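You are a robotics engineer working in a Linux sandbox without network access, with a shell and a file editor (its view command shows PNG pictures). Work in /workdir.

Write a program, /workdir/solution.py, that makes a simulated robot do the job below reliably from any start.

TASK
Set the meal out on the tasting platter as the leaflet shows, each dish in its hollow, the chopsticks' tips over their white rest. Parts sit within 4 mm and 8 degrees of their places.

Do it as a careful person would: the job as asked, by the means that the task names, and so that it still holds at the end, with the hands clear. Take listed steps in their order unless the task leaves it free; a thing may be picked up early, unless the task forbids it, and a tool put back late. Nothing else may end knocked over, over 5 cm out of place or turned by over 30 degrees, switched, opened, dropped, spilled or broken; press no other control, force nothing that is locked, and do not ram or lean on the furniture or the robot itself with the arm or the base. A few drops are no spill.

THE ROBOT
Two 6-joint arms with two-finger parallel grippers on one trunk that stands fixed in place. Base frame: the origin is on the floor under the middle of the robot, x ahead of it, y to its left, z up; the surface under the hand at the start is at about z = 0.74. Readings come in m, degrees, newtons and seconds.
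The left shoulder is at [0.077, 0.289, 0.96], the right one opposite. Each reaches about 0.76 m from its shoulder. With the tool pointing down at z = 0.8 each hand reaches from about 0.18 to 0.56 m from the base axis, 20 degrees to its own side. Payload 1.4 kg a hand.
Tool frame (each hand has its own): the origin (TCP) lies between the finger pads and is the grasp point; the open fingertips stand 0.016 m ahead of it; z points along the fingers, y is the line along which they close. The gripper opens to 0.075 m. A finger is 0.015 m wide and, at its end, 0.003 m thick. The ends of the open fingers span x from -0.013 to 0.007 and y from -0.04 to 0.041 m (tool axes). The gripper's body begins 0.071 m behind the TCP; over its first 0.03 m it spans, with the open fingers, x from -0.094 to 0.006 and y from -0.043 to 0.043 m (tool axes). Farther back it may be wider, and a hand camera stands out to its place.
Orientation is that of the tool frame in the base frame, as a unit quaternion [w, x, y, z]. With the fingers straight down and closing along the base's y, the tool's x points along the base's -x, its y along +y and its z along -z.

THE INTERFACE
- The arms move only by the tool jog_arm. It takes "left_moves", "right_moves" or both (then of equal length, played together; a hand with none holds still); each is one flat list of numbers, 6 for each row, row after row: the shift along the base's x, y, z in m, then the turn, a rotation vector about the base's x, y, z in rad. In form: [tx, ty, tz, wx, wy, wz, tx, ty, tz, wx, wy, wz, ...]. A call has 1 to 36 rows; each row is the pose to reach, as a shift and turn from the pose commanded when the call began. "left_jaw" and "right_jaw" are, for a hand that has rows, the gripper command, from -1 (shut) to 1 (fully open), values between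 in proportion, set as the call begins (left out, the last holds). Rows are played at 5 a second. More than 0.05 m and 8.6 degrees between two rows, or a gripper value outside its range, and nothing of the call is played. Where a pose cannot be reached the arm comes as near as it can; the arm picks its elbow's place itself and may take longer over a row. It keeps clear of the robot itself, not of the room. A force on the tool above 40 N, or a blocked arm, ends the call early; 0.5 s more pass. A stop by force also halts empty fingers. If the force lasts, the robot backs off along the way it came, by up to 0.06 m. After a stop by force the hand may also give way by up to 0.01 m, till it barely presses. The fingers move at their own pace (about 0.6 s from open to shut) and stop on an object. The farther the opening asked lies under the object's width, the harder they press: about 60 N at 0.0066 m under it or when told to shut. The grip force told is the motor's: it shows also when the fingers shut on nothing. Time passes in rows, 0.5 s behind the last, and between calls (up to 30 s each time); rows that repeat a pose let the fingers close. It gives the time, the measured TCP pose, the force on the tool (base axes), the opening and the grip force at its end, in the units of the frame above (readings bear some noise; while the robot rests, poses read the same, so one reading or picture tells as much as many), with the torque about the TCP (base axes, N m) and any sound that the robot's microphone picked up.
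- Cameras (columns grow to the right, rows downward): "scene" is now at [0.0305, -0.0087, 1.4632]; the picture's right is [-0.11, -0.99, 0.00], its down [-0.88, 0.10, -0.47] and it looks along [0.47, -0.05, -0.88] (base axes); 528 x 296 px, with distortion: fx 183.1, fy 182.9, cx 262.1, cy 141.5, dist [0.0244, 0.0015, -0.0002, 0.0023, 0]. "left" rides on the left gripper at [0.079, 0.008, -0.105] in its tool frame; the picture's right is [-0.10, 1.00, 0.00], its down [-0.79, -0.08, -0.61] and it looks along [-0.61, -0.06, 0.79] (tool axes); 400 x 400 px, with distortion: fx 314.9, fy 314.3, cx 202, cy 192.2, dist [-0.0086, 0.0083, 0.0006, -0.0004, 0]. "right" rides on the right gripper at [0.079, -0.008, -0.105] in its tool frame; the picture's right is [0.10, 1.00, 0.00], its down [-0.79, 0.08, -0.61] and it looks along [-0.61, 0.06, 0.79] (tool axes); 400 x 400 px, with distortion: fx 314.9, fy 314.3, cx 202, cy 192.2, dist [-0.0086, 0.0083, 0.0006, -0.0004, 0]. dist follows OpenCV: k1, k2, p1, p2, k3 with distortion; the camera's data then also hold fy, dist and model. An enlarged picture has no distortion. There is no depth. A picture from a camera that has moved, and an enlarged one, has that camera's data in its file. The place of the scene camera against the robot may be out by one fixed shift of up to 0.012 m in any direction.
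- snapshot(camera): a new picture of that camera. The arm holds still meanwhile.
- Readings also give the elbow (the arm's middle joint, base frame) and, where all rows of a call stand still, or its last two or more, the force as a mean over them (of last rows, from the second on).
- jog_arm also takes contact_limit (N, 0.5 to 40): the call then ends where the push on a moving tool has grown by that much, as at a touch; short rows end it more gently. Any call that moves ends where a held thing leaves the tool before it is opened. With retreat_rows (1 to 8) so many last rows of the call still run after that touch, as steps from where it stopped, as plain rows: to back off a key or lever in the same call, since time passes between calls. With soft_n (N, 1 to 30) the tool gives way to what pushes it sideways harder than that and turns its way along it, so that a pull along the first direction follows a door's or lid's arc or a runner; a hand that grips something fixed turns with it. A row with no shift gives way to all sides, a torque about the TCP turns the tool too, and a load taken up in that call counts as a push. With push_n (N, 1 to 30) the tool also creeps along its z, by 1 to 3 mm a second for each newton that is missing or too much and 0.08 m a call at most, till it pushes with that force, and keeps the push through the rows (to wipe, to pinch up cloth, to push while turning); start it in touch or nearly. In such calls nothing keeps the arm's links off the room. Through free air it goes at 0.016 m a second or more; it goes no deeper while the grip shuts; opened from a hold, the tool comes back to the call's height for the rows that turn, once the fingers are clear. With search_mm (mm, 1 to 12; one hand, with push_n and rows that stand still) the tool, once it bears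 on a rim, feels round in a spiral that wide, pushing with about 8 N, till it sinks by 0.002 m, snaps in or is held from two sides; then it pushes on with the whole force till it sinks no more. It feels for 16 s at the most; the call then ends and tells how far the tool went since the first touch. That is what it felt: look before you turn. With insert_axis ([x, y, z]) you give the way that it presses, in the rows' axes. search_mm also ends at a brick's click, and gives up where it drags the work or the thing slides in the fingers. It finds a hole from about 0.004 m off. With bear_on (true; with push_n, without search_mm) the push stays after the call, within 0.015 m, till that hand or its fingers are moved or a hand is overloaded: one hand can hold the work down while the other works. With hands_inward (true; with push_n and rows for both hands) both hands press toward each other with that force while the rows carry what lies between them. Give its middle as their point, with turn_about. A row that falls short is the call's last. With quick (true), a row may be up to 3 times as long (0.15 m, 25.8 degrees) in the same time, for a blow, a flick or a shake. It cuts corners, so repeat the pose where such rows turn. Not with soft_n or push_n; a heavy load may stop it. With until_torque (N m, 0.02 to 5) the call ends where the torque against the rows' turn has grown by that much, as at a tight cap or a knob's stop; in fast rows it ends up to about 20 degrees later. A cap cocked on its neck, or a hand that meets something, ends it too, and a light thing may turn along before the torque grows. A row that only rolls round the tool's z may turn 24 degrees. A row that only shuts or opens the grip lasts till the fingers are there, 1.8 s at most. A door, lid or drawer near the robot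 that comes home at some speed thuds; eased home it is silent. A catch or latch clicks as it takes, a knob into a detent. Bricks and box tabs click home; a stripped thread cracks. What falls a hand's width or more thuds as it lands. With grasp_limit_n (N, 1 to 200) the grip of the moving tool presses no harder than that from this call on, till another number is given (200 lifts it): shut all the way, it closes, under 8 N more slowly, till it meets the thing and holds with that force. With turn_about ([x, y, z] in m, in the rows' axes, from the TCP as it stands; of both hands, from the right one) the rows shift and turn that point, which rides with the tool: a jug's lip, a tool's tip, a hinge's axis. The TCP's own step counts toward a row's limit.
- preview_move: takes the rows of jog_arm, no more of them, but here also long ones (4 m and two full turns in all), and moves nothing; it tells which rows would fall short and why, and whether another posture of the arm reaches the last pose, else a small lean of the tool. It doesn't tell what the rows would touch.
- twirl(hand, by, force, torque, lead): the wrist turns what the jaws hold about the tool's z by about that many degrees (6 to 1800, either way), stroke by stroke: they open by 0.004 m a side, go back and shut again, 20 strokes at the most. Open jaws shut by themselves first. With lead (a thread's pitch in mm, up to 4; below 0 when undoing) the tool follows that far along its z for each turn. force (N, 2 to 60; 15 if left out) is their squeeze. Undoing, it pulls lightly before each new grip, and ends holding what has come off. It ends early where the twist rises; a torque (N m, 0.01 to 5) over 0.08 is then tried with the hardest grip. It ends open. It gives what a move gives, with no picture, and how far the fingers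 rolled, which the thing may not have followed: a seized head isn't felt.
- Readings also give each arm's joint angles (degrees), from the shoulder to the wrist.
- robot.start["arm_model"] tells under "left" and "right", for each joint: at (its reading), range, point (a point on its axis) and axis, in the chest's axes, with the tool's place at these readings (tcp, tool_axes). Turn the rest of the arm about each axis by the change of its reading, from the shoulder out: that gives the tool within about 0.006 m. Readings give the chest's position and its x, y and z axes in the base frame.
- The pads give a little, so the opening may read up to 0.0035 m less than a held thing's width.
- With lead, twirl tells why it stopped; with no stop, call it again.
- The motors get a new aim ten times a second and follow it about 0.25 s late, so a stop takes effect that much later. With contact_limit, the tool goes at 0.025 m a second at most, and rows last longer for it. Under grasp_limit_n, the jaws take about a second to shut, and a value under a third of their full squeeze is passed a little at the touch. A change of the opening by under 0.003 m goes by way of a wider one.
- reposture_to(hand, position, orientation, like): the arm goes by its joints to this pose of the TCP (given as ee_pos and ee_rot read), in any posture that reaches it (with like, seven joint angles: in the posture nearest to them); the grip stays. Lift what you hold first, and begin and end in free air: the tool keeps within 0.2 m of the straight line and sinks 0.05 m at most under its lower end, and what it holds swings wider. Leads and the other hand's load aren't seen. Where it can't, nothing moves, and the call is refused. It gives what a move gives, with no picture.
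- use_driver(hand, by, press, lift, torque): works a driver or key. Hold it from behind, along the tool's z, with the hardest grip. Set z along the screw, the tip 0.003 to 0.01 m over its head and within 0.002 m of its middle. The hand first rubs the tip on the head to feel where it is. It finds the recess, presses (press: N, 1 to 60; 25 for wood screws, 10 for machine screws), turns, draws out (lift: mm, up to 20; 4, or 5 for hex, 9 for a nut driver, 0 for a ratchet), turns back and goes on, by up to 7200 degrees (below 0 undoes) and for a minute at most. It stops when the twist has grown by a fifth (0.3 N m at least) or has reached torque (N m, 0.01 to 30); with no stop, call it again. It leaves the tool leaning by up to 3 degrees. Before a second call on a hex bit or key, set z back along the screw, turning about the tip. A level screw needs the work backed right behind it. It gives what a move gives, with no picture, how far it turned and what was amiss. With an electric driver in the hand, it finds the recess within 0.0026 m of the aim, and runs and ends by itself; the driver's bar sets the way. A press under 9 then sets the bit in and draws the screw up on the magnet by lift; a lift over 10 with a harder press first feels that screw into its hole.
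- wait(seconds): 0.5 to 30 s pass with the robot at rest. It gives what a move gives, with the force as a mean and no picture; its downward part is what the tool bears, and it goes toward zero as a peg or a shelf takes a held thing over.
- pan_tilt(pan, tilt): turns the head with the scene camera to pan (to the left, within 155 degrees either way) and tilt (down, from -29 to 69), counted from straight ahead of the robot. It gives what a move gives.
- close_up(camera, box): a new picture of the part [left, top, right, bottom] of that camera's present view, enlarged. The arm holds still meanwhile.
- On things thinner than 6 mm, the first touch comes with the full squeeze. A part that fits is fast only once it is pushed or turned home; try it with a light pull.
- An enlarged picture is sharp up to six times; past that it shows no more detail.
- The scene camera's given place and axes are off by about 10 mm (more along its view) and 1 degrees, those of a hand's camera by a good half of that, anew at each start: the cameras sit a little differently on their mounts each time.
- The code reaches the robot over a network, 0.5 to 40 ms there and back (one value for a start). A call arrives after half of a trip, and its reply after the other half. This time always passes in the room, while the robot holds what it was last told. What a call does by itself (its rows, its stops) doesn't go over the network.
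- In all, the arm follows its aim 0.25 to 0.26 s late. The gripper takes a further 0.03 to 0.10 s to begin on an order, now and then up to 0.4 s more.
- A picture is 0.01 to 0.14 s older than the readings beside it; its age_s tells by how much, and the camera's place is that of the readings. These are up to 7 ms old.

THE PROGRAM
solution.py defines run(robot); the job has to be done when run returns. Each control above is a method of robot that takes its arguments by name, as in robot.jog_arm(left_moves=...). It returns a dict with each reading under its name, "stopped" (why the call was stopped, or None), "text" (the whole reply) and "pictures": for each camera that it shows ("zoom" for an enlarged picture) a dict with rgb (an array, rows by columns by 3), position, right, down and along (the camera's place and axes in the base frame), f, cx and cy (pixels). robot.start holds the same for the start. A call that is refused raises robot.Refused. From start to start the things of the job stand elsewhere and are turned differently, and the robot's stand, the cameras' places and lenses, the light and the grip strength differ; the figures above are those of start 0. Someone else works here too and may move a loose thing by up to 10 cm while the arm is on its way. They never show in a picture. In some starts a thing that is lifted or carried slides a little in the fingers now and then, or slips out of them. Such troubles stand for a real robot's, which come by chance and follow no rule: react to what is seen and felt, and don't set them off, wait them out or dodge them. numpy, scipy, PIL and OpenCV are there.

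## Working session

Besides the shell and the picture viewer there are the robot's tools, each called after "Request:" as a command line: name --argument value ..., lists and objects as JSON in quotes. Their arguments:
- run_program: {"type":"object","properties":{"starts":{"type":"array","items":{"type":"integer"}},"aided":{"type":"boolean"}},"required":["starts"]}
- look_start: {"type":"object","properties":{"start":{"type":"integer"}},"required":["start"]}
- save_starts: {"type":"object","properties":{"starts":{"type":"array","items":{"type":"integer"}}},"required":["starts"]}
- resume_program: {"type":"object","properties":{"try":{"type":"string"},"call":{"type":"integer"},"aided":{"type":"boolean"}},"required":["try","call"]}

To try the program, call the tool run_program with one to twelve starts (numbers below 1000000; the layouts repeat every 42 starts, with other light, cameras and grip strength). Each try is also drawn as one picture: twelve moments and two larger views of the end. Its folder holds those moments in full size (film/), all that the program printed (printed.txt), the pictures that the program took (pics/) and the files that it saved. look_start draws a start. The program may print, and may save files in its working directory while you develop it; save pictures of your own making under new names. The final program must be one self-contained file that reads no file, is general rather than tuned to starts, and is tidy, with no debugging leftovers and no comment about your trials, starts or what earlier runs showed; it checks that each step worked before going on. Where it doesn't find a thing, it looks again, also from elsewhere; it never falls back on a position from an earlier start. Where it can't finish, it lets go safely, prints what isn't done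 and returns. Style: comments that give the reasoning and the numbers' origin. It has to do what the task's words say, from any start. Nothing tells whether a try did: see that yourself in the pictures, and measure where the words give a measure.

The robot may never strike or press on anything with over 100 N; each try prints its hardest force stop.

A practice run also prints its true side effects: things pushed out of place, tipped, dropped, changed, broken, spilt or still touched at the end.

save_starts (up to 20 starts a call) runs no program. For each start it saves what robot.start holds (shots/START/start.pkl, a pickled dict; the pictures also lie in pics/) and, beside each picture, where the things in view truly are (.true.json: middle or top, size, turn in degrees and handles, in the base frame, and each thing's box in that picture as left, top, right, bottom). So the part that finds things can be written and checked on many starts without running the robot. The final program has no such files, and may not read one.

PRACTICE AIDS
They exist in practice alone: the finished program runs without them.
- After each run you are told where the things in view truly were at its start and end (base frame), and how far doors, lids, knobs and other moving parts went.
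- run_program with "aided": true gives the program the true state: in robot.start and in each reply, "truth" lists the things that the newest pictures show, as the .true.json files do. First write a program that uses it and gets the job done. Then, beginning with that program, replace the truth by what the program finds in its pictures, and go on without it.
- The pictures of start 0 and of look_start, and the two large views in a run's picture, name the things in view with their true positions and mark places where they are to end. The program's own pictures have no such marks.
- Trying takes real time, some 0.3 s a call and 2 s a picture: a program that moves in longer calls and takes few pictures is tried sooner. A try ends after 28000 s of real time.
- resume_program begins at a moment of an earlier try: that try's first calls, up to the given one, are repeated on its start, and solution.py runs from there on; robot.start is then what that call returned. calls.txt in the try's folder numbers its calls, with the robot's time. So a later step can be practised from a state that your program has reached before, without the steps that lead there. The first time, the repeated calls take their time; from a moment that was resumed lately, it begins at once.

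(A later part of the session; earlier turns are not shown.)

```bash
cd /workdir && cat src/80_sight.py
```

```text
# ---------------------------------------------------------------- finding things

TRAYS = {"left": (0.115, 0.08), "right": (0.115, 0.095)}          # half sides
LEAFLET = np.array([(x, y, z) for x, z in ((-0.006, 0), (0.15, 0.27), (0.2, 0)) for y in (-0.215, 0.215)])
PLATE_POINTS = np.array([*product(np.linspace(0, PLATE[3], 11), np.linspace(-1, 1, 43) * PLATE[4], (0.86, PLATE[5]))])
TRAY_FLOOR = 0.004
RIM_HALF, RIM_TOP = 0.006, 0.013          # a rim is 4 mm wide and 11 high; the rest is for the errors of eye and arm
HOLDER, HOLDER_SEAT, HOLDER_TOP = (0.065, 0.026), 0.018, 0.022
TOLERANCE = np.array([0.3, 0.04, 0.04])   # of a colour: about twice its spread over things and lights
# Large and plain things first, so that no part of them is taken for a smaller one. The sushi kinds
# have one shape, so they vie for each piece.
SEARCH_ORDER = ([LASAGNE], [COOKIE], [ROLL], list(SUSHI.values()), [POT], [STICK], [REST])
WHITE = 0.8                               # all that is this much brighter than the table counts as white
# Where a kind's colour is read, if not at its top: the sauce, a chopstick on its holder, and the middle
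# of what is white all over.
COLOUR_LEVELS = {POT: 0.024, STICK: 0.021, ROLL: 0.024, REST: 0.017}
LIKE = 0.14                               # the least merit of its colours
SEEN = 0.55                               # the least share of a thing's edges that must be found


def is_grey(colour):
    return (np.abs(colour[..., 1]) < 0.04) & (np.abs(colour[..., 2]) < 0.035)


def likeness(picture, points, colour):
    """From 0 to 1, how like that colour the panorama is at these points."""
    seen = sample(picture.smooth, picture.project(points))
    return np.exp(-0.5 * (((seen - colour) / (TOLERANCE + 0.2 * np.abs(colour))) ** 2).sum(-1))


def resting(aside, up, tilt, yaw):
    return spread(aside, aside, up, tilt, tilt, yaw)


def fit_thing(kind, picture, pose, covariance):
    """The best fit from the expected pose and from searches round it. Stripes and the hollows' rims
    make false fits, so each way in which the thing may lie far off is searched apart."""
    lever = np.repeat([1, max(kind.halves) * (not kind.round)], 3)
    values, vectors = np.linalg.eigh(covariance * np.outer(lever, lever))
    steps = [covariance @ (lever * vector) / np.sqrt(value)
             for value, vector in zip(values, vectors.T) if value > (2.5 * MM) ** 2]
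    starts = [pose, search(kind.shape, picture, pose, covariance)] + [
        search(kind.shape, picture, pose @ twist(way * step), covariance / 3) for step in steps for way in (-1.5, 1.5)]

    def merit(fit):
        drift = untwist(inv(pose) @ fit.pose)
        return fit.share * min(len(fit.hits) / 20, 1) - 0.005 * drift @ np.linalg.solve(covariance, drift)

    return max((Fit(kind.shape, [picture], pose, covariance, start, (4, 3, 3)) for start in starts), key=merit)


class Sight:
    """Keeps the world up to date with what the cameras show."""

    def __init__(self, eyes, world):
        self.eyes, self.world, self.cal = eyes, world, eyes.cal
        self.let_downs = []               # kinds and spots at which the hand did not find them
        self.astray = False               # a hand's camera looked at the platter's place and missed it

    # ------------------------------------------------ the scene camera

    def survey(self):
        """Find everything anew. Both hands have to be parked."""
        close_up = self.watch_platter()
        self.read_table(self.eyes.panorama(), close_up)

    def watch_platter(self):
        riders = [apply(inv(self.cal.platter()), thing.hull) for thing in self.world.things]
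        self.cal.loosen_platter(2 * MM)
        for anew in (not riders, True):
            picture = self.eyes.find_platter() if anew else self.eyes.platter_close_up(self.cal.platter())
            if self.eyes.fit_platter(picture, [apply(self.cal.platter(), hull) for hull in riders], hunt=True).good:
                return picture
        self.eyes.aim_head()
        raise Trouble("the platter is not to be seen")

    def read_table(self, panorama, close_up):
        panorama.hide(PLATE_POINTS)
        self.lift_shade(panorama)
        self.map_room(panorama)
        self.map_table(panorama)
        before, self.world.things = self.world.things, []
        self.find_things(panorama, close_up)
        # What only a hand's camera can see still stands in the way; it is measured anew before it is taken.
        for thing in before:
            if not thing.touched and not self.on_platter(thing.pose):
                self.world.add(thing)

    def find_things(self, picture, close_up):
        """Add to the world what it lacks and this picture shows."""
        picture.hide(apply(self.leaflet, LEAFLET))
        for kinds in SEARCH_ORDER:
            options = []
            for kind in filter(self.world.missing, kinds):
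                for colour, pose in self.candidates(kind, picture):
                    share, pose = self.refine(kind, pose, close_up if self.on_platter(pose) else picture)
                    thing = Thing(kind, pose)
                    # Each time that a thing could not be got at a spot makes it less likely to be there.
                    share -= 0.12 * sum(other is kind and np.linalg.norm(spot - thing.middle) < 0.01
                                        for other, spot in self.let_downs)
                    options += [(colour * share ** 2, thing)] * bool(share > SEEN)
            for _, thing in sorted(options, key=lambda option: -option[0]):
                self.world.add(thing)

    def on_platter(self, pose):
        return covers(self.cal.platter(), PLATTER_HALF, pose[:3, 3])

    def lift_shade(self, picture):
        """Count the brightness from the grey table's, with the robot's shadow on it evened out."""
        light, grey = picture.colour[..., 0], is_grey(picture.colour) & (picture.hidden == 0)
        table = picture.outline(PLAN[covers(self.cal.platter(), (0.5, 0.2), PLAN)][::7]) > 0
        usual = np.median(light[grey & table] if (grey & table).sum() > 500 else light)
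        weight = np.float32(grey & (light < usual + 0.25))
        # The shadow's edge runs along the picture's rows.
        total, count = (cv2.blur(cv2.blur(values, (71, 7)), (71, 7)) for values in (weight * (light - usual), weight))
        shade = np.minimum(total / (count + 0.01), 0)
        picture.balance(self.eyes.gains[picture.name] * np.exp(-1.1 * shade)[..., None])
        picture.smooth = np.minimum(cv2.GaussianBlur(picture.colour, (0, 0), 1.0) - np.float32([usual, 0, 0]), WHITE)

    def map_room(self, picture):
        """The leaflet, the wall, and the part of the table that things may be on."""
        plan = sample(picture.smooth, picture.project(PLAN))
        self.site = self.cal.platter()[:3, 3]
        x, y, _ = np.moveaxis(PLAN - self.site, -1, 0)
        # The leaflet's foot is a line, 0.42 m long, with white paper behind it and the table before.
        paper = np.clip((plan[..., 0] - 0.3) / 0.4, 0, 1) * (x > -0.05) * (np.abs(y) < 0.35)
        self.leaflet = best_match(paper, np.arange(-24, 25, 2) * DEG, lambda x, y: (np.abs(x) < 0.02) * np.where(
            (x > 0) & (np.abs(y) < 0.21), 1, -1.0 * (np.abs(y) < 0.24)))
        # The table is 1.3 m wide, with the platter within 0.07 m of its middle and 0.27 m or more from
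        # its front edge. The wall is 0.1 m from its left edge; the forearm reaches 0.05 m beyond the wrist.
        ended = (is_grey(plan)[np.abs(x[:, 0]) < 0.2].mean(0) < 0.6) & (y[0] > 0.58) | (y[0] > 0.7)
        edge = PLAN[0, ended, 1].min(initial=PLAN[0, -1, 1])
        self.area = (np.abs(PLAN[..., 1] - edge + 0.65) < 0.64) & (x > -0.28) & (PLAN[..., 0] < 0.83)
        self.room = [block(self.leaflet @ shift(0.1), 0.1, 0.21, TABLE + 0.08),
                     block(self.leaflet @ shift(0.115), 0.085, 0.21, TABLE + 0.3),
                     block(shift(0.5, edge + 0.15), 1.0, 0.1, 2.0)]

    def map_table(self, picture):
        """The trays to both sides of the platter, the chopsticks' holder before it, and the bare spots."""
        pixels = picture.project(PLAN + (0, 0, 0.007))
        plan = sample(picture.smooth, pixels)
        open_view = self.area & (sample(picture.hidden, pixels, cv2.INTER_NEAREST) == 0)
        x, y, _ = np.moveaxis(PLAN - self.site, -1, 0)
        warm = np.clip((plan[..., 1] - 0.045) / 0.08, 0, 1) * open_view
        warm *= ~covers(self.cal.platter(), PLATTER_HALF + 0.012, PLAN)
        self.trays, rims = [], []
        for side, (half_x, half_y) in TRAYS.items():
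            halves = np.array([half_x, half_y])
            tray = best_match(warm * (y * SIDE[side] > 0), np.arange(-32, 33, 2) * DEG, patch(*halves, against=0.5))
            self.trays.append((tray, halves))
            for sign in (-1, 1):
                rims += [block(tray @ shift(x=sign * half_x), RIM_HALF, half_y, TABLE + RIM_TOP),
                         block(tray @ shift(y=sign * half_y), half_x, RIM_HALF, TABLE + RIM_TOP)]
            warm = warm * ~covers(tray, halves + 0.012, PLAN)
        warm *= np.abs(y) < 0.35
        self.holder = best_match(warm, np.arange(0, 180, 3) * DEG, patch(*HOLDER, against=0.7), 0.1)
        self.world.fixtures = self.room + rims + [block(self.holder, *HOLDER, TABLE + 0.004)] + [
            block(self.holder @ shift(end), 0.011, 0.028, TABLE + HOLDER_TOP) for end in (-0.055, 0.055)]
        bare = is_grey(plan) & (np.abs(plan[..., 0]) < 0.45) & open_view
        spots = (cv2.distanceTransform(np.uint8(bare), cv2.DIST_L2, 5) * CELL > 0.04) & (np.abs(y) < 0.45) & (x < 0.12)
        self.world.free_spots = PLAN[::8, ::8][spots[::8, ::8]]

    def ground(self, points):
        """The points brought down onto what lies under them: table, tray or platter."""
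        z = TABLE + np.max([TRAY_FLOOR * covers(tray, halves, points) for tray, halves in self.trays]
                           + [PLATTER_TOP * covers(self.cal.platter(), PLATTER_HALF, points)], 0)
        return np.concatenate([points[..., :2], z[..., None]], -1)

    def candidates(self, kind, picture):
        """The poses at which a kind's colours fit best, outside the things found so far, with their merits."""
        ground, halves = self.ground(PLAN), kind.halves
        top = ground + (0, 0, COLOUR_LEVELS.get(kind, kind.height - 2 * MM))
        taken = picture.hidden.copy()
        for thing in self.world.things:
            taken |= picture.outline(apply(thing.pose, thing.kind.shape.corners))
        pixels = picture.project(top)
        free = picture.inside(pixels) & (sample(taken, pixels, cv2.INTER_NEAREST) == 0)
        period = 1 if kind.round else 360 / max(len(kind.turns), 2)
        yaws = np.arange(0, period, 3 if kind is STICK else 7.5) * DEG
        halves = np.array((0.075, 0.003) if kind is STICK else np.subtract(halves, 2 * MM))
        template = patch(*halves, band=0.008, against=0.0 if "side" in kind.colours else 0.5 if kind is REST else 0.3)
        merits = match(likeness(picture, top, kind.colours["top"]) * free, yaws, template, 1.42 * halves.max() + 0.015)
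        merits *= self.area
        if "middle" in kind.colours:
            merits *= cv2.blur(likeness(picture, top, kind.colours["middle"]), (3, 3))
        if "side" in kind.colours:
            toward = unit((picture.eye - ground) * (1, 1, 0)) * kind.shape.corners[0, 0]
            merits *= np.mean([likeness(picture, (ground + top) / 2 + toward @ T[:3, :3], kind.colours["side"])
                               for T in turn("z", np.array([-40, 0, 40]) * DEG)], 0)
        options = []
        # A thing's own hollow is a likelier spot than any other.
        for place in (self.cal.platter() @ place for there, place in PLACES if there is kind is not STICK):
            merit = 1.6 * merits[:, covers(place, (0.005, 0.005), PLAN)].max(initial=0)
            options += [(merit, place)] * bool(merit > LIKE)
        for _ in range(self.world.missing(kind) + 2):
            k, i, j = np.unravel_index(merits.argmax(), merits.shape)
            merit, pose = merits[k, i, j], upright(*ground[i, j], yaws[k])
            if merit < LIKE:
                break
            options.append((merit, self.as_stick(picture, raised(pose, 0.021)) if kind is STICK else pose))
            merits[:, covers(pose, halves[[0, -1]] + 0.01, PLAN)] = 0
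        return options

    def as_stick(self, picture, red):
        """A chopstick's pose from the top of its red part: which way its tip lies, and on what."""
        lines = np.stack(np.broadcast_arrays(np.arange(-0.095, -0.05, 0.003), np.arange(-8, 9)[:, None] * MM, 0), -1)

        def tip_seen(way):
            """A thin streak of bare wood, unlike what lies to both sides of it."""
            like = likeness(picture, apply(way, lines), STICK_TIP).mean(1)
            return (like[4:-4] - np.maximum(like[:-8], like[8:])).max()

        pose = max((way @ shift(-0.03) for way in (red, red @ turn("z", np.pi))), key=tip_seen)
        return self.settled(STICK, raised(pose, -STICK.height), picture)

    def settled(self, kind, pose, picture):
        """The pose slid along the line of sight till the thing rests on what is there."""
        pixel = picture.project(apply(pose, np.array([(0, 0, 0.7 * kind.height)])))

        def at(z):
            return upright(*picture.on_plane(pixel, z + 0.7 * kind.height)[0, :2], z, yaw_of(pose))

        # Where it would lie in a hollow, on the rests or on the holder, with the half sides of each.
        seats = [(self.cal.platter() @ place, (0.04, 0.016) if kind is STICK else (0.005, 0.005))
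                 for there, place in PLACES if there is kind]
        seats += [(raised(self.holder, HOLDER_SEAT), (0.05, 0.025))] * (kind is STICK)
        for seat, halves in seats:
            if covers(seat, halves, at(seat[2, 3])[:3, 3]):
                return at(seat[2, 3])
        levels = TABLE + np.array([PLATTER_TOP, TRAY_FLOOR, 0])
        return next(at(z) for z in levels if self.ground(at(z)[:3, 3])[2] > z - MM)

    def refine(self, kind, pose, picture):
        """A candidate's share of edges and its exact pose."""
        doubt = resting(4 * MM, 0.5 * MM, 0.7 * DEG, (2 if kind is STICK else 6) * DEG)
        fit = fit_thing(kind, picture, pose, doubt)
        fit = Fit(kind.shape, [picture], self.settled(kind, fit.pose, picture), doubt, reaches=(3, 3))
        return fit.share * min(len(fit.hits) / 20, 1), fit.pose

    # ------------------------------------------------ the hand cameras

    def look(self, arm):
        """A picture from the hand. Where it shows the platter, that sets the hand's pose right."""
        picture = self.eyes.take(arm.side)
        picture.hide(PLATE_POINTS)
        hulls = [thing.hull for thing in self.world.things]
        fit = self.eyes.fit_platter(picture, hulls)
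        if not fit.good and len(fit.hits) > 60:
            self.cal.loosen_platter(3 * MM)
            fit = self.eyes.fit_platter(picture, hulls, hunt=True)
        self.astray = len(fit.hits) > 60 and fit.share < 0.35
        return picture

    def look_round(self, arm):
        picture = self.look(arm)
        self.lift_shade(picture)
        self.find_things(picture, picture)

    def locate(self, thing, arm, sigma):
        """Measure a thing that stands before the hand."""
        picture = self.look(arm)
        distance = np.linalg.norm(thing.middle - picture.eye)
        for other in self.world.things:
            if other is not thing and (other.kind is STICK or np.linalg.norm(other.middle - picture.eye) < distance):
                picture.hide(other.hull, 1)
        turning = (1 if thing.kind is STICK else 3) * DEG
        fit = fit_thing(thing.kind, picture, thing.pose, resting(sigma, 1.5 * MM, 1.5 * DEG, turning))
        if fit.share < SEEN or fit.hits.sum() < 12:
            self.let_downs.append((thing.kind, thing.middle))
            raise Trouble(f"the {thing.kind.name} is not where it was")
        thing.pose = fit.pose

    def in_hand(self, thing, arm, hold):
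        """The hold that a thing is in, and whether it has slid from the given one. Between the pads it can
        slide, and swing about the closing line. A slide along the camera's view hardly shows, so without
        one across it, it takes a far better fit to believe in it."""
        thing.pose = arm.pose @ inv(hold)
        picture = self.look(arm)
        thing.pose = arm.pose @ inv(hold)
        pads = hold @ shift(*PAD_MIDDLE) @ turn("y", -37 * DEG)
        to_thing = (untwist(pads @ twist(1e-6 * np.eye(6)) @ inv(pads)) / 1e-6).T
        doubts = (spread(1.2 * MM, 0.8 * MM, 0.7 * MM, 0.7 * DEG, 1 * DEG, 1 * DEG),
                  spread(5 * MM, 0.8 * MM, 5 * MM, 0.7 * DEG, 5 * DEG, (1 if thing.kind is STICK else 3) * DEG))
        firm, slid = (fit_thing(thing.kind, picture, thing.pose, to_thing @ doubt @ to_thing.T) for doubt in doubts)
        aside = np.linalg.norm((firm.pose - thing.pose) @ thing.kind.middle) > 2.5 * MM
        fit = slid if slid.share > firm.share + (0.03 if aside else 0.18) else firm
        if fit.share > 0.45:
            thing.pose = fit.pose
        return inv(thing.pose) @ arm.pose, fit is slid
```

```bash
cd /workdir && cat src/90_job.py
```

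```text
# ---------------------------------------------------------------- the job

GRIP_FORCE = 12.0                         # ample for 100 g, and gentle on food
# Views of the platter that turn every joint: yaw from the bearing, pitch, lean, distance.
CALIBRATION_VIEWS = [(0, 0, 0, 0.33), (-45, 0, 0, 0.28), (45, 0, 0, 0.28), (0, 25, 0, 0.30),
                     (0, 0, 20, 0.26), (0, 0, -20, 0.26), (-75, 0, 0, 0.24), (75, 0, 0, 0.24), (0, 35, 0, 0.2)]
# Views of the table on an arm's own side: x, y, and yaw from the bearing. The first look along the robot's front.
SEARCH_VIEWS = [(0.25, 0.05, -70), (0.27, 0.3, -100), (0.4, 0.45, 0), (0.45, 0.2, 0), (0.65, 0.35, 0), (0.6, 0.05, 0)]
# The task allows 4 mm and 8 degrees. A part that has just been put down is set right unless it is
# well within that; one that has been passed is touched again only if it has come to the limit.
WELL_IN, FAIRLY_IN, JUST_IN = (2.5 * MM, 5 * DEG), (3.2 * MM, 6.5 * DEG), (3.8 * MM, 7.5 * DEG)
TRIES, TROUBLES = 8, 25                   # the most tries for each part, and mishaps in all


def parked(side):
    """Out of the scene camera's way and the other arm's; on the left, short of the wall."""
    bearing = {"left": 42, "right": -65}[side] * DEG
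    return shift(*shoulder(side)) @ turn("z", bearing) @ shift(0.21, 0, 0.045) @ pointing(0, 8 * DEG)


def nearest_turn(kind, pose):
    return kind.turns[np.abs(wrap(yaw_of(kind.turns) - yaw_of(pose))).argmin()]


def skew_of(kind, hold):
    return wrap(np.arctan2(hold[1, 1], hold[0, 1]), np.pi / 2) * (not kind.round)


def squared(kind, hold, excess=0.0):
    """The hold after the pads have centred the thing and turned a flat side toward them. Friction may
    jam it first: about 2 degrees stay for each millimetre by which the opening exceeds its width."""
    skew, jam = skew_of(kind, hold), max(excess, 0) / MM * 2 * DEG
    hold = turn("z", np.clip(skew, -jam, jam) - skew) @ hold
    if kind is STICK:
        middle = shift(*kind.middle[:3])
        hold = middle @ turn("x", -wrap(np.arctan2(hold[2, 1], hold[1, 1]), np.pi / 2)) @ inv(middle) @ hold
    closing = unit(hold[:3, 1] * (1, 1, 0))
    return shift(*-closing * (closing @ (hold @ (*PAD_MIDDLE, 1))[:3])) @ hold


class Part:
    """One of the leaflet's parts: its kind, its place on the platter, and how work on it stands."""

    def __init__(self, kind, place):
        self.kind, self.place = kind, place
        self.tries, self.placings, self.passed = 0, 0, False
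        self.suspect = False              # it was let go before the hand was quite at its place

    def limits(self):
        return JUST_IN if self.passed or self.placings > 3 else FAIRLY_IN if self.placings > 1 else WELL_IN


class Job:
    def __init__(self, robot):
        self.cal = Calibration()
        self.arms = {side: Arm(robot, side, self.cal) for side in SIDE}
        self.eyes = Eyes(robot, self.cal, self.arms)
        self.world = World(self.cal)
        self.planner = Planner(self.cal, self.world)
        self.sight = Sight(self.eyes, self.world)
        self.steps = [[Part(*part) for part in step] for step in STEPS]
        self.hold = None                  # the tool's pose on the thing, while one is held
        self.first_hold = None            # the same when it was taken, or had last slid
        self.gripped = 0.0                # the opening when it was taken
        self.searches = 0

    # ------------------------------------------------ getting about

    def travel(self, arm, pose, thing=None):
        """Up as far as the things on the way call for, round the shoulder, and down to the pose."""
        points = HAND_POINTS + HAND_SPREAD * arm.opening
        if thing:
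            points = np.r_[points, apply(inv(self.hold), thing.kind.hull)]
        blocks, here = self.world.blocks(thing), arm.pose
        enough = (4 if np.linalg.norm(arm.miss(pose)[:2]) < 0.03 else 12) * MM
        best = (-np.inf,)
        for z in np.arange(min(here[2, 3], pose[2, 3]), 1.01, 0.01):
            start, end = (arm.reached(raised(T, max(z - T[2, 3], 0))) for T in (here, pose))
            for inward in (0, 0.04, -0.04, 0.08, -0.08):
                way = arc(arm.side, start, end, inward)
                own = body_room(arm.side, arm.joints(way))
                # The way need not keep farther from the robot's body than its ends do.
                room = min(clearance(apply(arm.reached(way), points), blocks).min(),
                           enough + min(own.min() - min(own[0], own[-1], 0.01), 0) / 3)
                if room > best[0] + 0.5 * MM:
                    best = room, start, end, inward
            if best[0] > enough - MM:
                break
        room, start, end, inward = best
        if room < 0:
            raise Trouble(f"the {arm.side} hand has no free way")
        if start[2, 3] > here[2, 3] + 2 * MM:
            arm.line(start)
        arm.swing(end, 0.13 if thing else 0.2, inward)
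        if end[2, 3] > pose[2, 3] + 2 * MM:
            arm.line(pose, 0.06)

    def park(self, *sides):
        for side in sides:
            arm = self.arms[side]
            if np.linalg.norm(arm.miss(parked(side))) > 0.05:
                self.travel(arm, parked(side))

    def use(self, side):
        self.park(*(other for other in SIDE if other != side))
        return self.arms[side]

    def view(self, side, point, yaw, pitch=0, lean=0, distance=0.3):
        """Aim a hand's camera at a point as asked, or else in the most like way that there is room for."""
        bearing = bearing_of(side, point)
        for nearer, steeper, share in [(0, 0, 1), (0.04, 0, 1), (0.04, 10, 1), (0.07, 10, 1), (0.07, 20, 1),
                                       (0.07, 20, 0.7), (0.1, 25, 0.7), (0.1, 30, 0.4)]:
            axes = pointing(bearing + share * yaw * DEG, (pitch + steeper) * DEG, lean * DEG)
            pose = viewing(side, point - nearer * turn("z", bearing)[:3, 0], distance, axes)
            pose[2, 3] = max(pose[2, 3], TABLE + 0.11)
            q = self.cal.joints(side, pose)
            if (joint_margin(q) > 0 and body_room(side, q) > 0.005
                    and clearance(hand_at(pose, FULL_OPENING), self.world.blocks()) > 0.025):
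                self.travel(self.use(side), pose)
                return True
        return False

    # ------------------------------------------------ finding out how things stand

    def calibrate(self, side):
        seen = 0
        for view in CALIBRATION_VIEWS * 2:
            if seen < len(CALIBRATION_VIEWS) - 2 and self.view(
                    side, self.cal.platter()[:3, 3] + (0, 0.03 * SIDE[side], PLATTER_TOP), *view):
                picture = self.eyes.take(side)
                if seen < 2:
                    self.eyes.balance_on_wood(picture)
                self.eyes.fit_fingertips(picture)
                seen += self.eyes.fit_platter(picture, [thing.hull for thing in self.world.things], hunt=seen < 5).good
        if seen < 3:
            raise Trouble(f"the {side} hand's camera does not make out the platter")
        self.arms[side].calibrated = True

    def survey(self):
        """Find everything with the scene camera, and with the hands' cameras what that one misses."""
        for side, arm in self.arms.items():
            if not arm.calibrated:
                self.park(*SIDE)
                self.sight.survey()
                self.calibrate(side)
        self.park(*SIDE)
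        self.sight.survey()
        if not self.world.complete() and self.searches < 3:
            for (x, y, yaw), side in product(SEARCH_VIEWS, SIDE):
                point = np.array([x, y * SIDE[side], TABLE])
                if not self.world.complete() and self.view(side, point, yaw * SIDE[side]):
                    self.sight.look_round(self.arms[side])
            self.searches += not self.world.complete()

    def offset(self, thing, place):
        """How far a thing is from a place on the platter: the shift of its middle, and the turn."""
        kind = thing.kind
        error = inv(self.cal.platter() @ place) @ thing.pose
        error = error @ inv(nearest_turn(kind, error))
        turned = untwist(error)[3:] * (kind is not STICK, 1, not kind.round)
        return np.array([np.linalg.norm(error @ kind.middle - kind.middle), np.linalg.norm(turned)])

    def sitting(self, part, limits):
        return [thing for thing in self.world.things
                if thing.kind is part.kind and (self.offset(thing, part.place) < limits).all()]

    def next_move(self):
        """The easiest move of the first step that is not done: a thing and its part."""
        for step in self.steps:
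            for part in step:
                # From above, a thing that leans on its hollow's rim may look as if it sat in it.
                part.passed = bool(self.sitting(part, part.limits())) and not (part.suspect and part.placings < 3)
            # A thing that lies at a place belongs to that place, and has to be set right before all else.
            near = {part: self.sitting(part, (0.012 if part.kind is STICK else 0.022, np.inf)) for part in step}
            free = [thing for thing in self.world.things if not any(thing in things for things in near.values())]
            waiting = [part for part in step if not part.passed and part.tries < TRIES]
            moves = ([(thing, part) for part in waiting for thing in near[part]]
                     or [(thing, part) for part in waiting for thing in free if thing.kind is part.kind])
            if moves:
                return min(moves, key=lambda move: self.planner.direct(
                    move[0], move[0].pose, self.cal.platter() @ move[1].place)[0])
            if waiting:
                waiting[0].tries += 3
                raise Trouble(f"a {waiting[0].kind.name} is not to be seen")
            if step[0].kind is REST and not near[step[0]]:
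                break                     # the chopsticks would have nothing to lie on
        return None

    # ------------------------------------------------ taking a thing

    def take(self, arm, thing, hold):
        kind = thing.kind
        opening = opening_for(kind, hold, True)
        # The scene camera measures against the platter, so it is best for what lies on it.
        sigma = 1 * MM if self.sight.on_platter(thing.pose) and kind is not STICK else 5 * MM
        arm.jaw(opening, rows=2)
        self.travel(arm, stand_off(thing.pose @ hold))
        self.sight.locate(thing, arm, sigma)
        self.travel(arm, raised(thing.pose @ hold, kind.rise))
        self.sight.locate(thing, arm, min(sigma, 2 * MM))
        grasp = thing.pose @ hold
        if np.linalg.norm(arm.miss(grasp)[:2]) > 3 * MM:
            arm.line(raised(grasp, kind.rise), 0.04)
        if np.linalg.norm(arm.miss(grasp)[:2]) > 5 * MM:
            raise Trouble(f"the hand does not get over the {kind.name}")
        arm.line(raised(grasp, 5 * MM), 0.04)
        for _ in range(3):
            arm.line(grasp, 0.02)
            if abs(arm.miss(grasp)[2]) < 2.2 * MM:
                break
        if np.linalg.norm(arm.miss(grasp)) > 6 * MM:
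            raise Trouble(f"the fingers do not get down beside the {kind.name}")
        arm.jaw(0, rows=7, grasp_limit_n=GRIP_FORCE)
        hold = inv(thing.pose) @ arm.pose
        excess = arm.opening - (kind.width(squared(kind, hold)) if kind is REST else 2 * min(kind.halves))
        leeway = 3.5 * MM if kind is STICK else 6 * MM
        if not -leeway < excess < leeway + 4 * MM * (abs(skew_of(kind, hold)) > 9 * DEG):
            arm.jaw(opening)
            raise Trouble(f"the fingers did not close on the {kind.name}")
        self.hold = self.first_hold = squared(kind, hold, excess)
        self.gripped = arm.opening
        arm.line(raised(arm.pose, 0.02), 0.04)
        self.check_hold(arm, thing)

    def holding(self, arm):
        return self.hold is not None and arm.opening > self.gripped * 0.6

    def check_hold(self, arm, thing):
        if not self.holding(arm):
            raise Trouble(f"the {thing.kind.name} has slipped out")
        self.hold, slid = self.sight.in_hand(thing, arm, self.first_hold)
        if slid:
            self.first_hold = self.hold

    # ------------------------------------------------ putting it down

    def put(self, arm, thing, place):
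        """Set the held thing down, and tell whether it got fully to its place. That is given on the
        platter, whose pose each picture corrects."""
        def target(near):
            cost, pose = self.planner.puts(arm.side, thing, self.hold[None], self.cal.platter() @ place, near=near)
            if not np.isfinite(cost[0]):
                raise Trouble(f"the {thing.kind.name} cannot be put down as it is held")
            return pose[0] @ self.hold

        def miss():
            return (arm.pose @ inv(self.hold) - goal @ inv(self.hold))[:3, 3]

        goal = target(None)
        self.travel(arm, raised(goal, 0.015), thing)
        for last in (False, False, False, True):
            self.check_hold(arm, thing)
            if self.sight.astray and self.sight.on_platter(self.cal.platter() @ place):
                raise Trouble("the platter is not where it was")
            goal = target(arm.pose)
            arm.line(raised(goal, 0.007), 0.02)
            if np.linalg.norm(miss()[:2]) < (6 if last else 1.8) * MM:
                # The soft arm is aimed a little under the floor, so that the thing surely stands.
                arm.line(raised(goal, -0.0015), 0.015, learn=False)
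                if miss()[2] > 1.0 * MM:
                    arm.line(raised(goal, -0.003), 0.015, learn=False)
                there = np.linalg.norm(miss()[:2]) < 2.2 * MM and miss()[2] < 2.0 * MM
                if there or last:
                    self.let_go(arm, thing)
                    return there
            arm.line(raised(goal, 0.015), 0.04)
        raise Trouble(f"the hand does not get the {thing.kind.name} to its place")

    def let_go(self, arm, thing):
        thing.pose, self.hold = arm.pose @ inv(self.hold), None
        arm.jaw(min(arm.opening + 0.011, FULL_OPENING))
        arm.line(raised(arm.pose, thing.kind.rise + 0.012), 0.04)

    def back_off(self, arm, thing, origin):
        """After a trouble: what is still held goes back to where it came from, and the hand rises."""
        self.planner.failures.append((arm.side, arm.pose))
        if self.holding(arm):
            # Meanwhile, fingers that have lost the thing have the time to shut.
            with suppress(Trouble):
                arm.line(raised(arm.pose, 0.015), 0.02)
        if self.holding(arm):
            try:
                self.put(arm, thing, inv(self.cal.platter()) @ origin)
                return
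            except Trouble:
                self.lay_down(arm, thing)
        self.hold = None
        arm.line(raised(arm.pose, 0.045), 0.04)

    def lay_down(self, arm, thing):
        """The last resort: straight down onto whatever is under it."""
        for _ in range(12):
            gap = clearance(apply(arm.pose @ inv(self.hold), thing.kind.hull), self.world.blocks(thing))
            if gap > 2 * MM and self.holding(arm):
                with suppress(Trouble):
                    arm.line(raised(arm.pose, -gap), 0.03, learn=False)
        if self.holding(arm):
            arm.jaw(min(arm.opening + 0.011, FULL_OPENING))

    def move(self, thing, part):
        """Bring a thing to its place, or to where it can be taken better."""
        part.tries, thing.touched = part.tries + 1, True
        goal, origin = self.cal.platter() @ part.place, thing.pose
        cost, side, hold = self.planner.choose(thing, goal)
        if not np.isfinite(cost):
            self.sight.let_downs.append((thing.kind, thing.middle))
            raise Trouble(f"the {thing.kind.name} is out of reach")
        arm = self.use(side)
        try:
            self.take(arm, thing, hold)
            direct = self.planner.puts(side, thing, self.hold[None], goal)[0][0]
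            # Taken well askew, a thing shifts between the pads by up to 10 mm, so it is better taken anew.
            direct += 3 * RELAY_COST * (abs(skew_of(thing.kind, hold)) > 22 * DEG)
            detour, spot = np.inf, None
            if direct > RELAY_COST + 0.5:
                detour, spot = self.planner.relay(side, thing, self.hold, goal, self.world.spots(goal))
            relayed = detour + RELAY_COST < direct
            part.suspect = not self.put(arm, thing, inv(self.cal.platter()) @ spot if relayed else part.place)
            part.placings += not relayed
        except Trouble:
            self.back_off(arm, thing, origin)
            raise

    def work(self):
        """Look, move one thing, and look again, till nothing is left to move."""
        if self.eyes.head is None:
            for side, arm in self.arms.items():
                arm.swing(parked(side))
            self.eyes.aim_head()
        self.park(*SIDE)
        for arm in self.arms.values():
            arm.anchor()
        while True:
            self.survey()
            move = self.next_move()
            if move is None:
                return
            self.move(*move)

    def run(self):
        for _ in range(TROUBLES):
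            try:
                self.work()
                break
            except Trouble as trouble:
                print("Looking again:", trouble)
        with suppress(Trouble):
            self.park(*SIDE)
        undone = [part.kind.name for step in self.steps for part in step if not self.sitting(part, (4 * MM, 8 * DEG))]
        print("Not done: " + ", ".join(undone) if undone else "The meal is set out.")


def run(robot):
    Job(robot).run()
```

```bash
cd /workdir && cat src/50_arm.py src/75_planner.py
```

```text
# ---------------------------------------------------------------- moving an arm

FULL_OPENING = 0.075
FINGERTIP = 0.016                         # ahead of the TCP
# A finger in slices from its tip back: z, its x from and to, and its thickness (from the hand
# camera's pictures).
FINGER = np.array([(16, -6, 5.5, 2.5), (0, -21, 7, 5), (-12, -32, 7, 8), (-52, -64, 8, 25), (-70, -76, 8, 25)]) * MM


def finger_slices(sign, opening, slices):
    return np.array([(x, sign * (opening / 2 + y), z) for z, x0, x1, thick in slices
                     for x in (x0, x1) for y in (0, thick)])


class Arm:
    # Friction holds a joint until the command leads it by this much (from the readings' lag).
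    BAND = np.array([0.26, 0.83, 0.5, 0.36, 0.3, 0.33]) * DEG
    PLAY_WIDTH = np.array([0.2, 0.1, 0.1, 0.1, 0.12, 0.1]) * DEG

    def __init__(self, robot, side, calibration):
        self.robot, self.side, self.cal = robot, side, calibration
        self.read(robot.start)
        self.aim = forward(side, self.q)  # the pose last commanded, from which rows count
        self.band = self.BAND.copy()
        self.droop = np.zeros(6)          # the lead at the middle of the band
        self.calibrated = False
        self.slack = np.zeros(6)          # where each joint is within its play, -1 to 1
        self.least_bend = JOINT_LOW[2] - DEG - ELBOW_CRANK

    def read(self, reply):
        w, x, y, z = reply[self.side + "_ee_rot"]
        pose = shift(*reply[self.side + "_ee_pos"])
        pose[:3, :3] = Rotation.from_quat([x, y, z, w]).as_matrix()
        self.q = inverse(self.side, pose)
        self.opening = reply[self.side + "_opening"]
        self.reading = {name: np.ravel(reply[self.side + key]).tolist() for name, key in
                        (("position", "_ee_pos"), ("orientation", "_ee_rot"), ("like", "_joint angles"))}

    def anchor(self):
        """Make the pose that is read the aim. A stop of either arm shifts both aims, by up to 25 mm."""
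        with suppress(self.robot.Refused):
            reply = self.robot.reposture_to(hand=self.side, **self.reading)
            self.aim = forward(self.side, self.q)
            self.read(reply)

    @property
    def pose(self):
        return self.cal.tool(self.side, self.q, self.slack)

    def play(self, aims, **options):
        """Send these rows. If the arm fell short of the last aim, the aim is first led back."""
        gap = untwist(inv(self.aim) @ aims[0])
        n = int(max(np.linalg.norm(gap[:3]) / 0.045, np.linalg.norm(gap[3:]) / (8 * DEG))) + 1
        aims = np.concatenate([self.aim @ twist(np.outer(np.arange(n) / n, gap)), aims])[1:]
        stopped = None
        for part in np.array_split(aims, int(np.ceil(len(aims) / 36))):
            stopped = stopped or self.send(part, **options)
        return stopped

    def send(self, aims, **options):
        rows = np.c_[aims[:, :3, 3] - self.aim[:3, 3],
                     Rotation.from_matrix(aims[:, :3, :3] @ self.aim[:3, :3].T).as_rotvec()]
        try:
            reply = self.robot.jog_arm(**{self.side + "_moves": rows.ravel().tolist()}, **options)
        except self.robot.Refused as refusal:
            raise Trouble(f"a move was refused: {refusal}")
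        self.read(reply)
        self.aim = forward(self.side, self.q) if reply["stopped"] else aims[-1]
        return reply["stopped"]

    def follow(self, path, learn=True, **options):
        """Play a path of joint angles, one a row. Each joint is led by its friction band, so that
        all start together and end on the path; a joint with next to no way to go is left alone.
        A stretched arm comes to rest later than its readings say, and gets a second for that."""
        trail = np.array([self.q, *path])
        steps = np.diff(trail, axis=0)
        busy = np.ptp(trail, axis=0) > 0.1 * DEG
        heading, headings = np.sign(steps.sum(0)) * busy, []
        for step in steps:
            heading = np.where(busy & (np.abs(step) > 0.02 * DEG), np.sign(step), heading)
            headings.append(heading)
        aims = forward(self.side, path + self.droop + self.band * headings)
        stretched = trail[:, 2].min() < 55 * DEG and np.ptp(trail, axis=0).max() > 6 * DEG
        stopped = self.play(np.array([*aims, *[aims[-1]] * (6 if stretched else 1)]), **options)
        miss = path[-1] - self.q
        for step in steps:
            self.slack = np.clip(self.slack + (step - miss / len(steps)) / self.PLAY_WIDTH, -1, 1)
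        self.cal.moved(self.side, np.linalg.norm(self.q - trail[0]))
        if stopped:
            if "force" in stopped and self.q[2] < ELBOW_CRANK + self.least_bend + 4 * DEG:
                self.least_bend += 3 * DEG    # this arm seems to end short of the usual reach
            raise Trouble(f"the {self.side} arm was stopped: {stopped}")
        if learn and np.abs(miss).max() < 2 * DEG:
            miss = np.clip(miss, -0.6 * DEG, 0.6 * DEG) * (np.abs(steps[-4:].sum(0)) > 0.3 * DEG)
            self.droop += 0.35 * miss
            self.band += 0.06 * miss * heading

    def run(self, way, speed, **options):
        """Go along a finely spaced way of joint angles at up to speed (m/s), easing in and out."""
        poses = forward(self.side, way)
        steps = untwist(inv(poses[:-1]) @ poses[1:])
        # In rows: five a second, and turns of at most 6 degrees, which leaves room for the lead.
        length = np.maximum(np.linalg.norm(steps[:, :3], axis=1) * 5 / speed,
                            np.linalg.norm(steps[:, 3:], axis=1) / min(6 * DEG, 40 * DEG * speed))
        # If a nearly straight elbow turns fast, the hand trails by centimetres that the readings don't
        # show. This allows it 2 degrees a row at 38 degrees, half of what it keeps up with.
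        length = np.maximum(length, np.abs(np.diff(np.log(np.maximum(way[:, 2] - 25 * DEG, 5 * DEG)))) / 0.15)
        length = np.r_[0, np.cumsum(length + 1e-9)]
        n = int(np.ceil(length[-1])) + (2 if length[-1] > 1.5 else 0)
        pace = np.minimum(np.minimum(np.arange(1, n + 1), np.arange(n, 0, -1)), 2.5)
        marks = np.cumsum(pace) / pace.sum() * length[-1]
        self.follow(np.stack([np.interp(marks, length, joint) for joint in way.T], 1), **options)

    def joints(self, poses):
        """The readings that come nearest to these true poses."""
        q = self.cal.joints(self.side, poses, self.slack, self.least_bend)
        return np.clip(q, JOINT_LOW - DEG, JOINT_HIGH + DEG)

    def reached(self, poses):
        return self.cal.tool(self.side, self.joints(poses), self.slack)

    def trace(self, poses, speed, **options):
        """Take the tool through these true poses, of which the first is the present one."""
        way = self.joints(poses)
        slack = np.clip(self.slack + (way[-1] - way[-4]) * 3 / self.PLAY_WIDTH, -1, 1)
        play = self.cal.part((self.side, "play")) * (slack - self.slack)
        s = np.linspace(0, 1, len(way))[:, None]
        self.run(way + (1 - s) * (self.q - way[0]) + s * play, speed, **options)

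    def line(self, pose, speed=0.08, **options):
        start, s = self.pose, np.linspace(0, 1, 20)[:, None]
        self.trace(start @ twist(s * untwist(inv(start) @ pose)), speed, **options)

    def miss(self, pose):
        return self.pose[:3, 3] - pose[:3, 3]

    def swing(self, pose, speed=0.18, inward=0.0):
        self.trace(arc(self.side, self.pose, pose, inward), speed)

    def jaw(self, opening, rows=4, **options):
        """Work the fingers. The joints are eased to the middle of their bands, so none slips."""
        command = float(np.clip(2 * opening / FULL_OPENING - 1, -1, 1))
        aim = forward(self.side, self.q + self.droop)
        self.play(np.tile(aim, (rows, 1, 1)), **{self.side + "_jaw": command}, **options)

    def fingers(self):
        """The hand as its own camera sees it, as convex bodies in the tool frame."""
        bodies = [finger_slices(sign, self.opening, part) for sign in (-1, 1) for part in (FINGER[:3], FINGER[2:])]
        return bodies + [box_corners(0.05, 0.07, -0.075, -0.061) - (0.042, 0, 0)]


# ---------------------------------------------------------------- planning

def hand_points():
    """Points on the hand's surface in the tool frame, and how far each moves with the opening."""
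    z = np.array([16, 10, 3, -5, -14, -26, -40, -55, -70]) * MM
    x0, x1, thick = (np.interp(-z, -FINGER[:, 0], column) for column in FINGER[:, 1:].T)
    finger = np.array([(x, y, z[i]) for i in range(len(z)) for x in np.linspace(x0[i], x1[i], 3 + i // 3)
                       for y in ((0, thick[i]) if i < 4 else (thick[i],))])
    # The tips close over 8 mm. What lay on that way, such as a tray's rim, would be taken along.
    finger = np.r_[finger, [(x, -8 * MM, z[i]) for i in (0, 1) for x in (x0[i], x1[i])]]
    body = np.array([*product((-0.094, -0.06, -0.025, 0.008), (-0.05, 0, 0.05), (-0.07, -0.1))])
    wrist = np.concatenate([0.042 * ring(6) + (-TCP_OFFSET, 0, z) for z in (-0.14, -0.19, -0.25)])
    # The camera is a cube of 22 mm behind its lens, on a stalk; it sits 8 mm off to either side.
    camera = np.concatenate([apply(camera_mount(side), box_corners(0.011, 0.011, -0.026, -0.004)) for side in SIDE])
    stalk = np.array([(x, 0, -0.11) for x in (0.03, 0.055)])
    rigid = np.concatenate([body, wrist, camera, stalk])
    points = np.concatenate([finger, finger * (1, -1, 1), rigid])
    return points, np.outer(np.repeat((0.5, -0.5, 0), (len(finger), len(finger), len(rigid))), (0, 1, 0))


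HAND_POINTS, HAND_SPREAD = hand_points()
LIFT = 0.03                               # the hand comes and goes straight over this height
RELAY_COST = 2.5                          # of setting a thing down on the way; an easy hold costs under 1


def hand_at(poses, opening):
    return apply(poses, HAND_POINTS + HAND_SPREAD * np.asarray(opening)[..., None, None])


# The robot keeps its gripper, fingertips and hand camera out of a zone round the plate that carries
# the arms, and away from the shoulders. The measures are from preview_move.
PLATE = block(shift(), 0.15, 0.42, 0.88)
OWN_BODY = [block(shift(), 0.172, 0.47, 0.90),
            *(block(shift(*shoulder(side)), 0.075, 0.075, 1.055, 0.075) for side in SIDE)]
GUARDED = np.array([*product((-0.087, -0.043, 0.001), (-0.056, 0, 0.056), (-0.048, -0.07)),
                    (0, -0.02, FINGERTIP), (0, 0.02, FINGERTIP), (0.083, -0.015, -0.136), (0.083, 0.015, -0.136)])


def body_room(side, q):
    return clearance(apply(forward(side, q), GUARDED), OWN_BODY)


def stand_off(grasp):
    """From here the hand camera shows the whole thing ahead of the fingertips."""
    return raised(grasp @ shift(z=-0.05), 0.02)


def wanting(room, ample):
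    return np.clip(1 - room / ample, 0, 1) ** 2


def opening_for(kind, hold, taking):
    """Wide enough to go over a thing whose place is known to some millimetres, or to let it go."""
    spare = 0.016 if taking and kind is not STICK else 0.012 if taking else 0.009
    return np.minimum(kind.width(hold) + spare, FULL_OPENING)


class Planner:
    """Rates tool poses by reach and by room, and chooses arms and holds."""

    def __init__(self, calibration, world):
        self.cal, self.world = calibration, world
        self.failures = []                # arms and tool poses with which a try went wrong

    def rate(self, side, poses, openings, blocks):
        """The cost of working at each pose; infinite where it is out of reach or there is no room."""
        shape, poses = poses.shape[:-2], poses.reshape(-1, 4, 4)
        openings = np.broadcast_to(openings, shape).ravel()
        q = self.cal.joints(side, np.array([poses, raised(poses, LIFT)]))
        margin = joint_margin(q).min(0)
        costs, ok = np.full(len(poses), np.inf), margin > 0
        if ok.any():
            poses, q = poses[ok], q[:, ok]
            room, own = clearance(hand_at(poses, openings[ok]), blocks), body_room(side, q).min(0)
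            eye = raised(poses, 0.015) @ camera_mount(side)
            view = clearance(np.linspace(eye[:, :3, 3], poses[:, :3, 3], 24, axis=1), [PLATE])
            # Where nothing else is left, the tapered fingers may brush past a neighbour.
            cost = (3 * wanting(room, 9 * MM) + 30 * wanting(room + 2 * MM, 3.5 * MM) + 3 * wanting(own, 0.02)
                    + 1.5 * wanting(margin[ok], 14 * DEG) + 4 * wanting(view, 0.015)
                    + 0.1 * (q[0, :, 5] / (60 * DEG)) ** 2)
            for pose in (pose for there, pose in self.failures if there == side):
                apart = poses - pose
                cost += 3 * (np.linalg.norm(apart[:, :2, 3], axis=1) < 0.04) * wanting(
                    np.linalg.norm(apart[:, :3, :3], axis=(1, 2)) / np.sqrt(2), 60 * DEG)
            costs[ok] = np.where((room > -1.5 * MM) & (own > 0), cost, np.inf)
        return costs.reshape(shape)

    def picks(self, side, thing, pose):
        """For each of the kind's holds, the best way to take the thing at this pose: costs and holds."""
        kind = thing.kind
        ways, way_costs = kind.pick_ways
        holds = ways @ kind.holds[:, None]
        costs = self.rate(side, pose @ holds, opening_for(kind, holds, True), self.world.blocks(thing))
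        costs += way_costs + kind.hold_costs[:, None]
        best = np.arange(len(holds)), costs.argmin(1)
        return costs[best], holds[best]

    def puts(self, side, thing, holds, goal, any_yaw=False, near=None):
        """For each hold, the best way to put the thing down at the goal: costs and its poses."""
        kind = thing.kind
        ways, way_costs = kind.put_ways
        if any_yaw and not kind.round:
            ways, way_costs = turn("z", np.arange(24) * 15 * DEG), np.zeros(24)
        poses = goal @ ways @ holds[:, None]
        costs = self.rate(side, poses, opening_for(kind, holds, False)[:, None], self.world.blocks(thing))
        # The flatter the camera looks over the platter, the less well it measures.
        costs += way_costs + (0 if any_yaw else 1) * ((np.pi - tilt_of(poses)) / (30 * DEG)) ** 2
        if near is not None:
            costs += np.linalg.norm((poses - near)[..., :3, :3], axis=(-2, -1))
        return costs.min(1), goal @ ways[costs.argmin(1)]

    def direct(self, thing, pose, goal, sides=tuple(SIDE)):
        """The cheapest way to bring a thing from a pose to its goal with one hold: cost, arm, hold."""
        best = (np.inf, None, None)
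        for side in sides:
            costs, holds = self.picks(side, thing, pose)
            ok = np.isfinite(costs)
            if ok.any():
                costs[ok] += self.puts(side, thing, holds[ok], goal)[0]
                if costs.min() < best[0]:
                    best = (costs.min(), side, holds[costs.argmin()])
        return best

    def relay(self, side, thing, hold, goal, spots):
        """A spot to set a held thing down from where it can be taken anew: cost and its pose there."""
        best, tried = (np.inf, None), 0
        for spot in spots:
            cost, pose = (value[0] for value in self.puts(side, thing, hold[None], spot, any_yaw=True))
            if np.isfinite(cost) and not self.world.crowded(thing, pose):
                cost += self.direct(thing, pose, goal)[0]
                best, tried = min(best, (cost, pose), key=lambda option: option[0]), tried + 1
                if best[0] < 1.5 or tried == 12:
                    break
        return best

    def choose(self, thing, goal):
        """The arm and hold to take a thing with: straight to its goal, or else by way of a relay."""
        best = self.direct(thing, thing.pose, goal)
        if best[0] > RELAY_COST + 1:
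            spots = self.world.spots(goal)
            for side in SIDE:
                costs, holds = self.picks(side, thing, thing.pose)
                for i in np.argsort(costs)[:2]:
                    if costs[i] + RELAY_COST < best[0]:
                        cost = costs[i] + RELAY_COST + self.relay(side, thing, holds[i], goal, spots)[0]
                        best = min(best, (cost, side, holds[i]), key=lambda option: option[0])
        return best


class World:
    """What stands on the table."""

    def __init__(self, calibration):
        self.cal, self.things, self.fixtures = calibration, [], []
        self.free_spots = np.zeros((0, 3))

    def blocks(self, but=None):
        platter = self.cal.platter()
        blocks = [block(platter, 2, 2, TABLE), block(platter, *PLATTER_HALF, TABLE + PLATTER_TOP),
                  block(platter @ shift(WOODEN_REST_X, REST_ROW), 0.008, 0.026, TABLE + WOODEN_REST_TOP)]
        return blocks + self.fixtures + [thing.block for thing in self.things if thing is not but]

    def missing(self, kind):
        return sum(there is kind for there, _ in PLACES) - sum(thing.kind is kind for thing in self.things)

    def complete(self):
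        return len(self.things) == len(PLACES)

    def add(self, thing):
        if self.missing(thing.kind) and not self.overlaps(thing):
            self.things.append(thing)

    def overlaps(self, thing):
        """Whether a thing's middle would lie within another. A chopstick may lie across things."""
        return any(covers(other.pose, (other.kind.half_x + 0.004, other.kind.half_y + 0.004), thing.middle)
                   for other in self.things if (other.kind is STICK) == (thing.kind is STICK))

    def crowded(self, thing, pose):
        hull = apply(pose, thing.kind.hull)
        return clearance(hull + (0, 0, 0.012), self.blocks(thing)) < 0.011

    def spots(self, goal):
        """Level places to set a thing down for a while, those nearest to a handy one first."""
        flats = np.array([(x, REST_ROW + 1.5 * MM, PLATTER_TOP) for x in (-0.145, -0.115, -0.085, 0.015, 0.125, 0.145)])
        spots = np.concatenate([apply(self.cal.platter(), flats), self.free_spots])
        handy = (goal[:3, 3] + (0.35, goal[1, 3], TABLE)) / 2
        return shift(*spots[np.argsort(np.linalg.norm(spots - handy, axis=1))].T)
```

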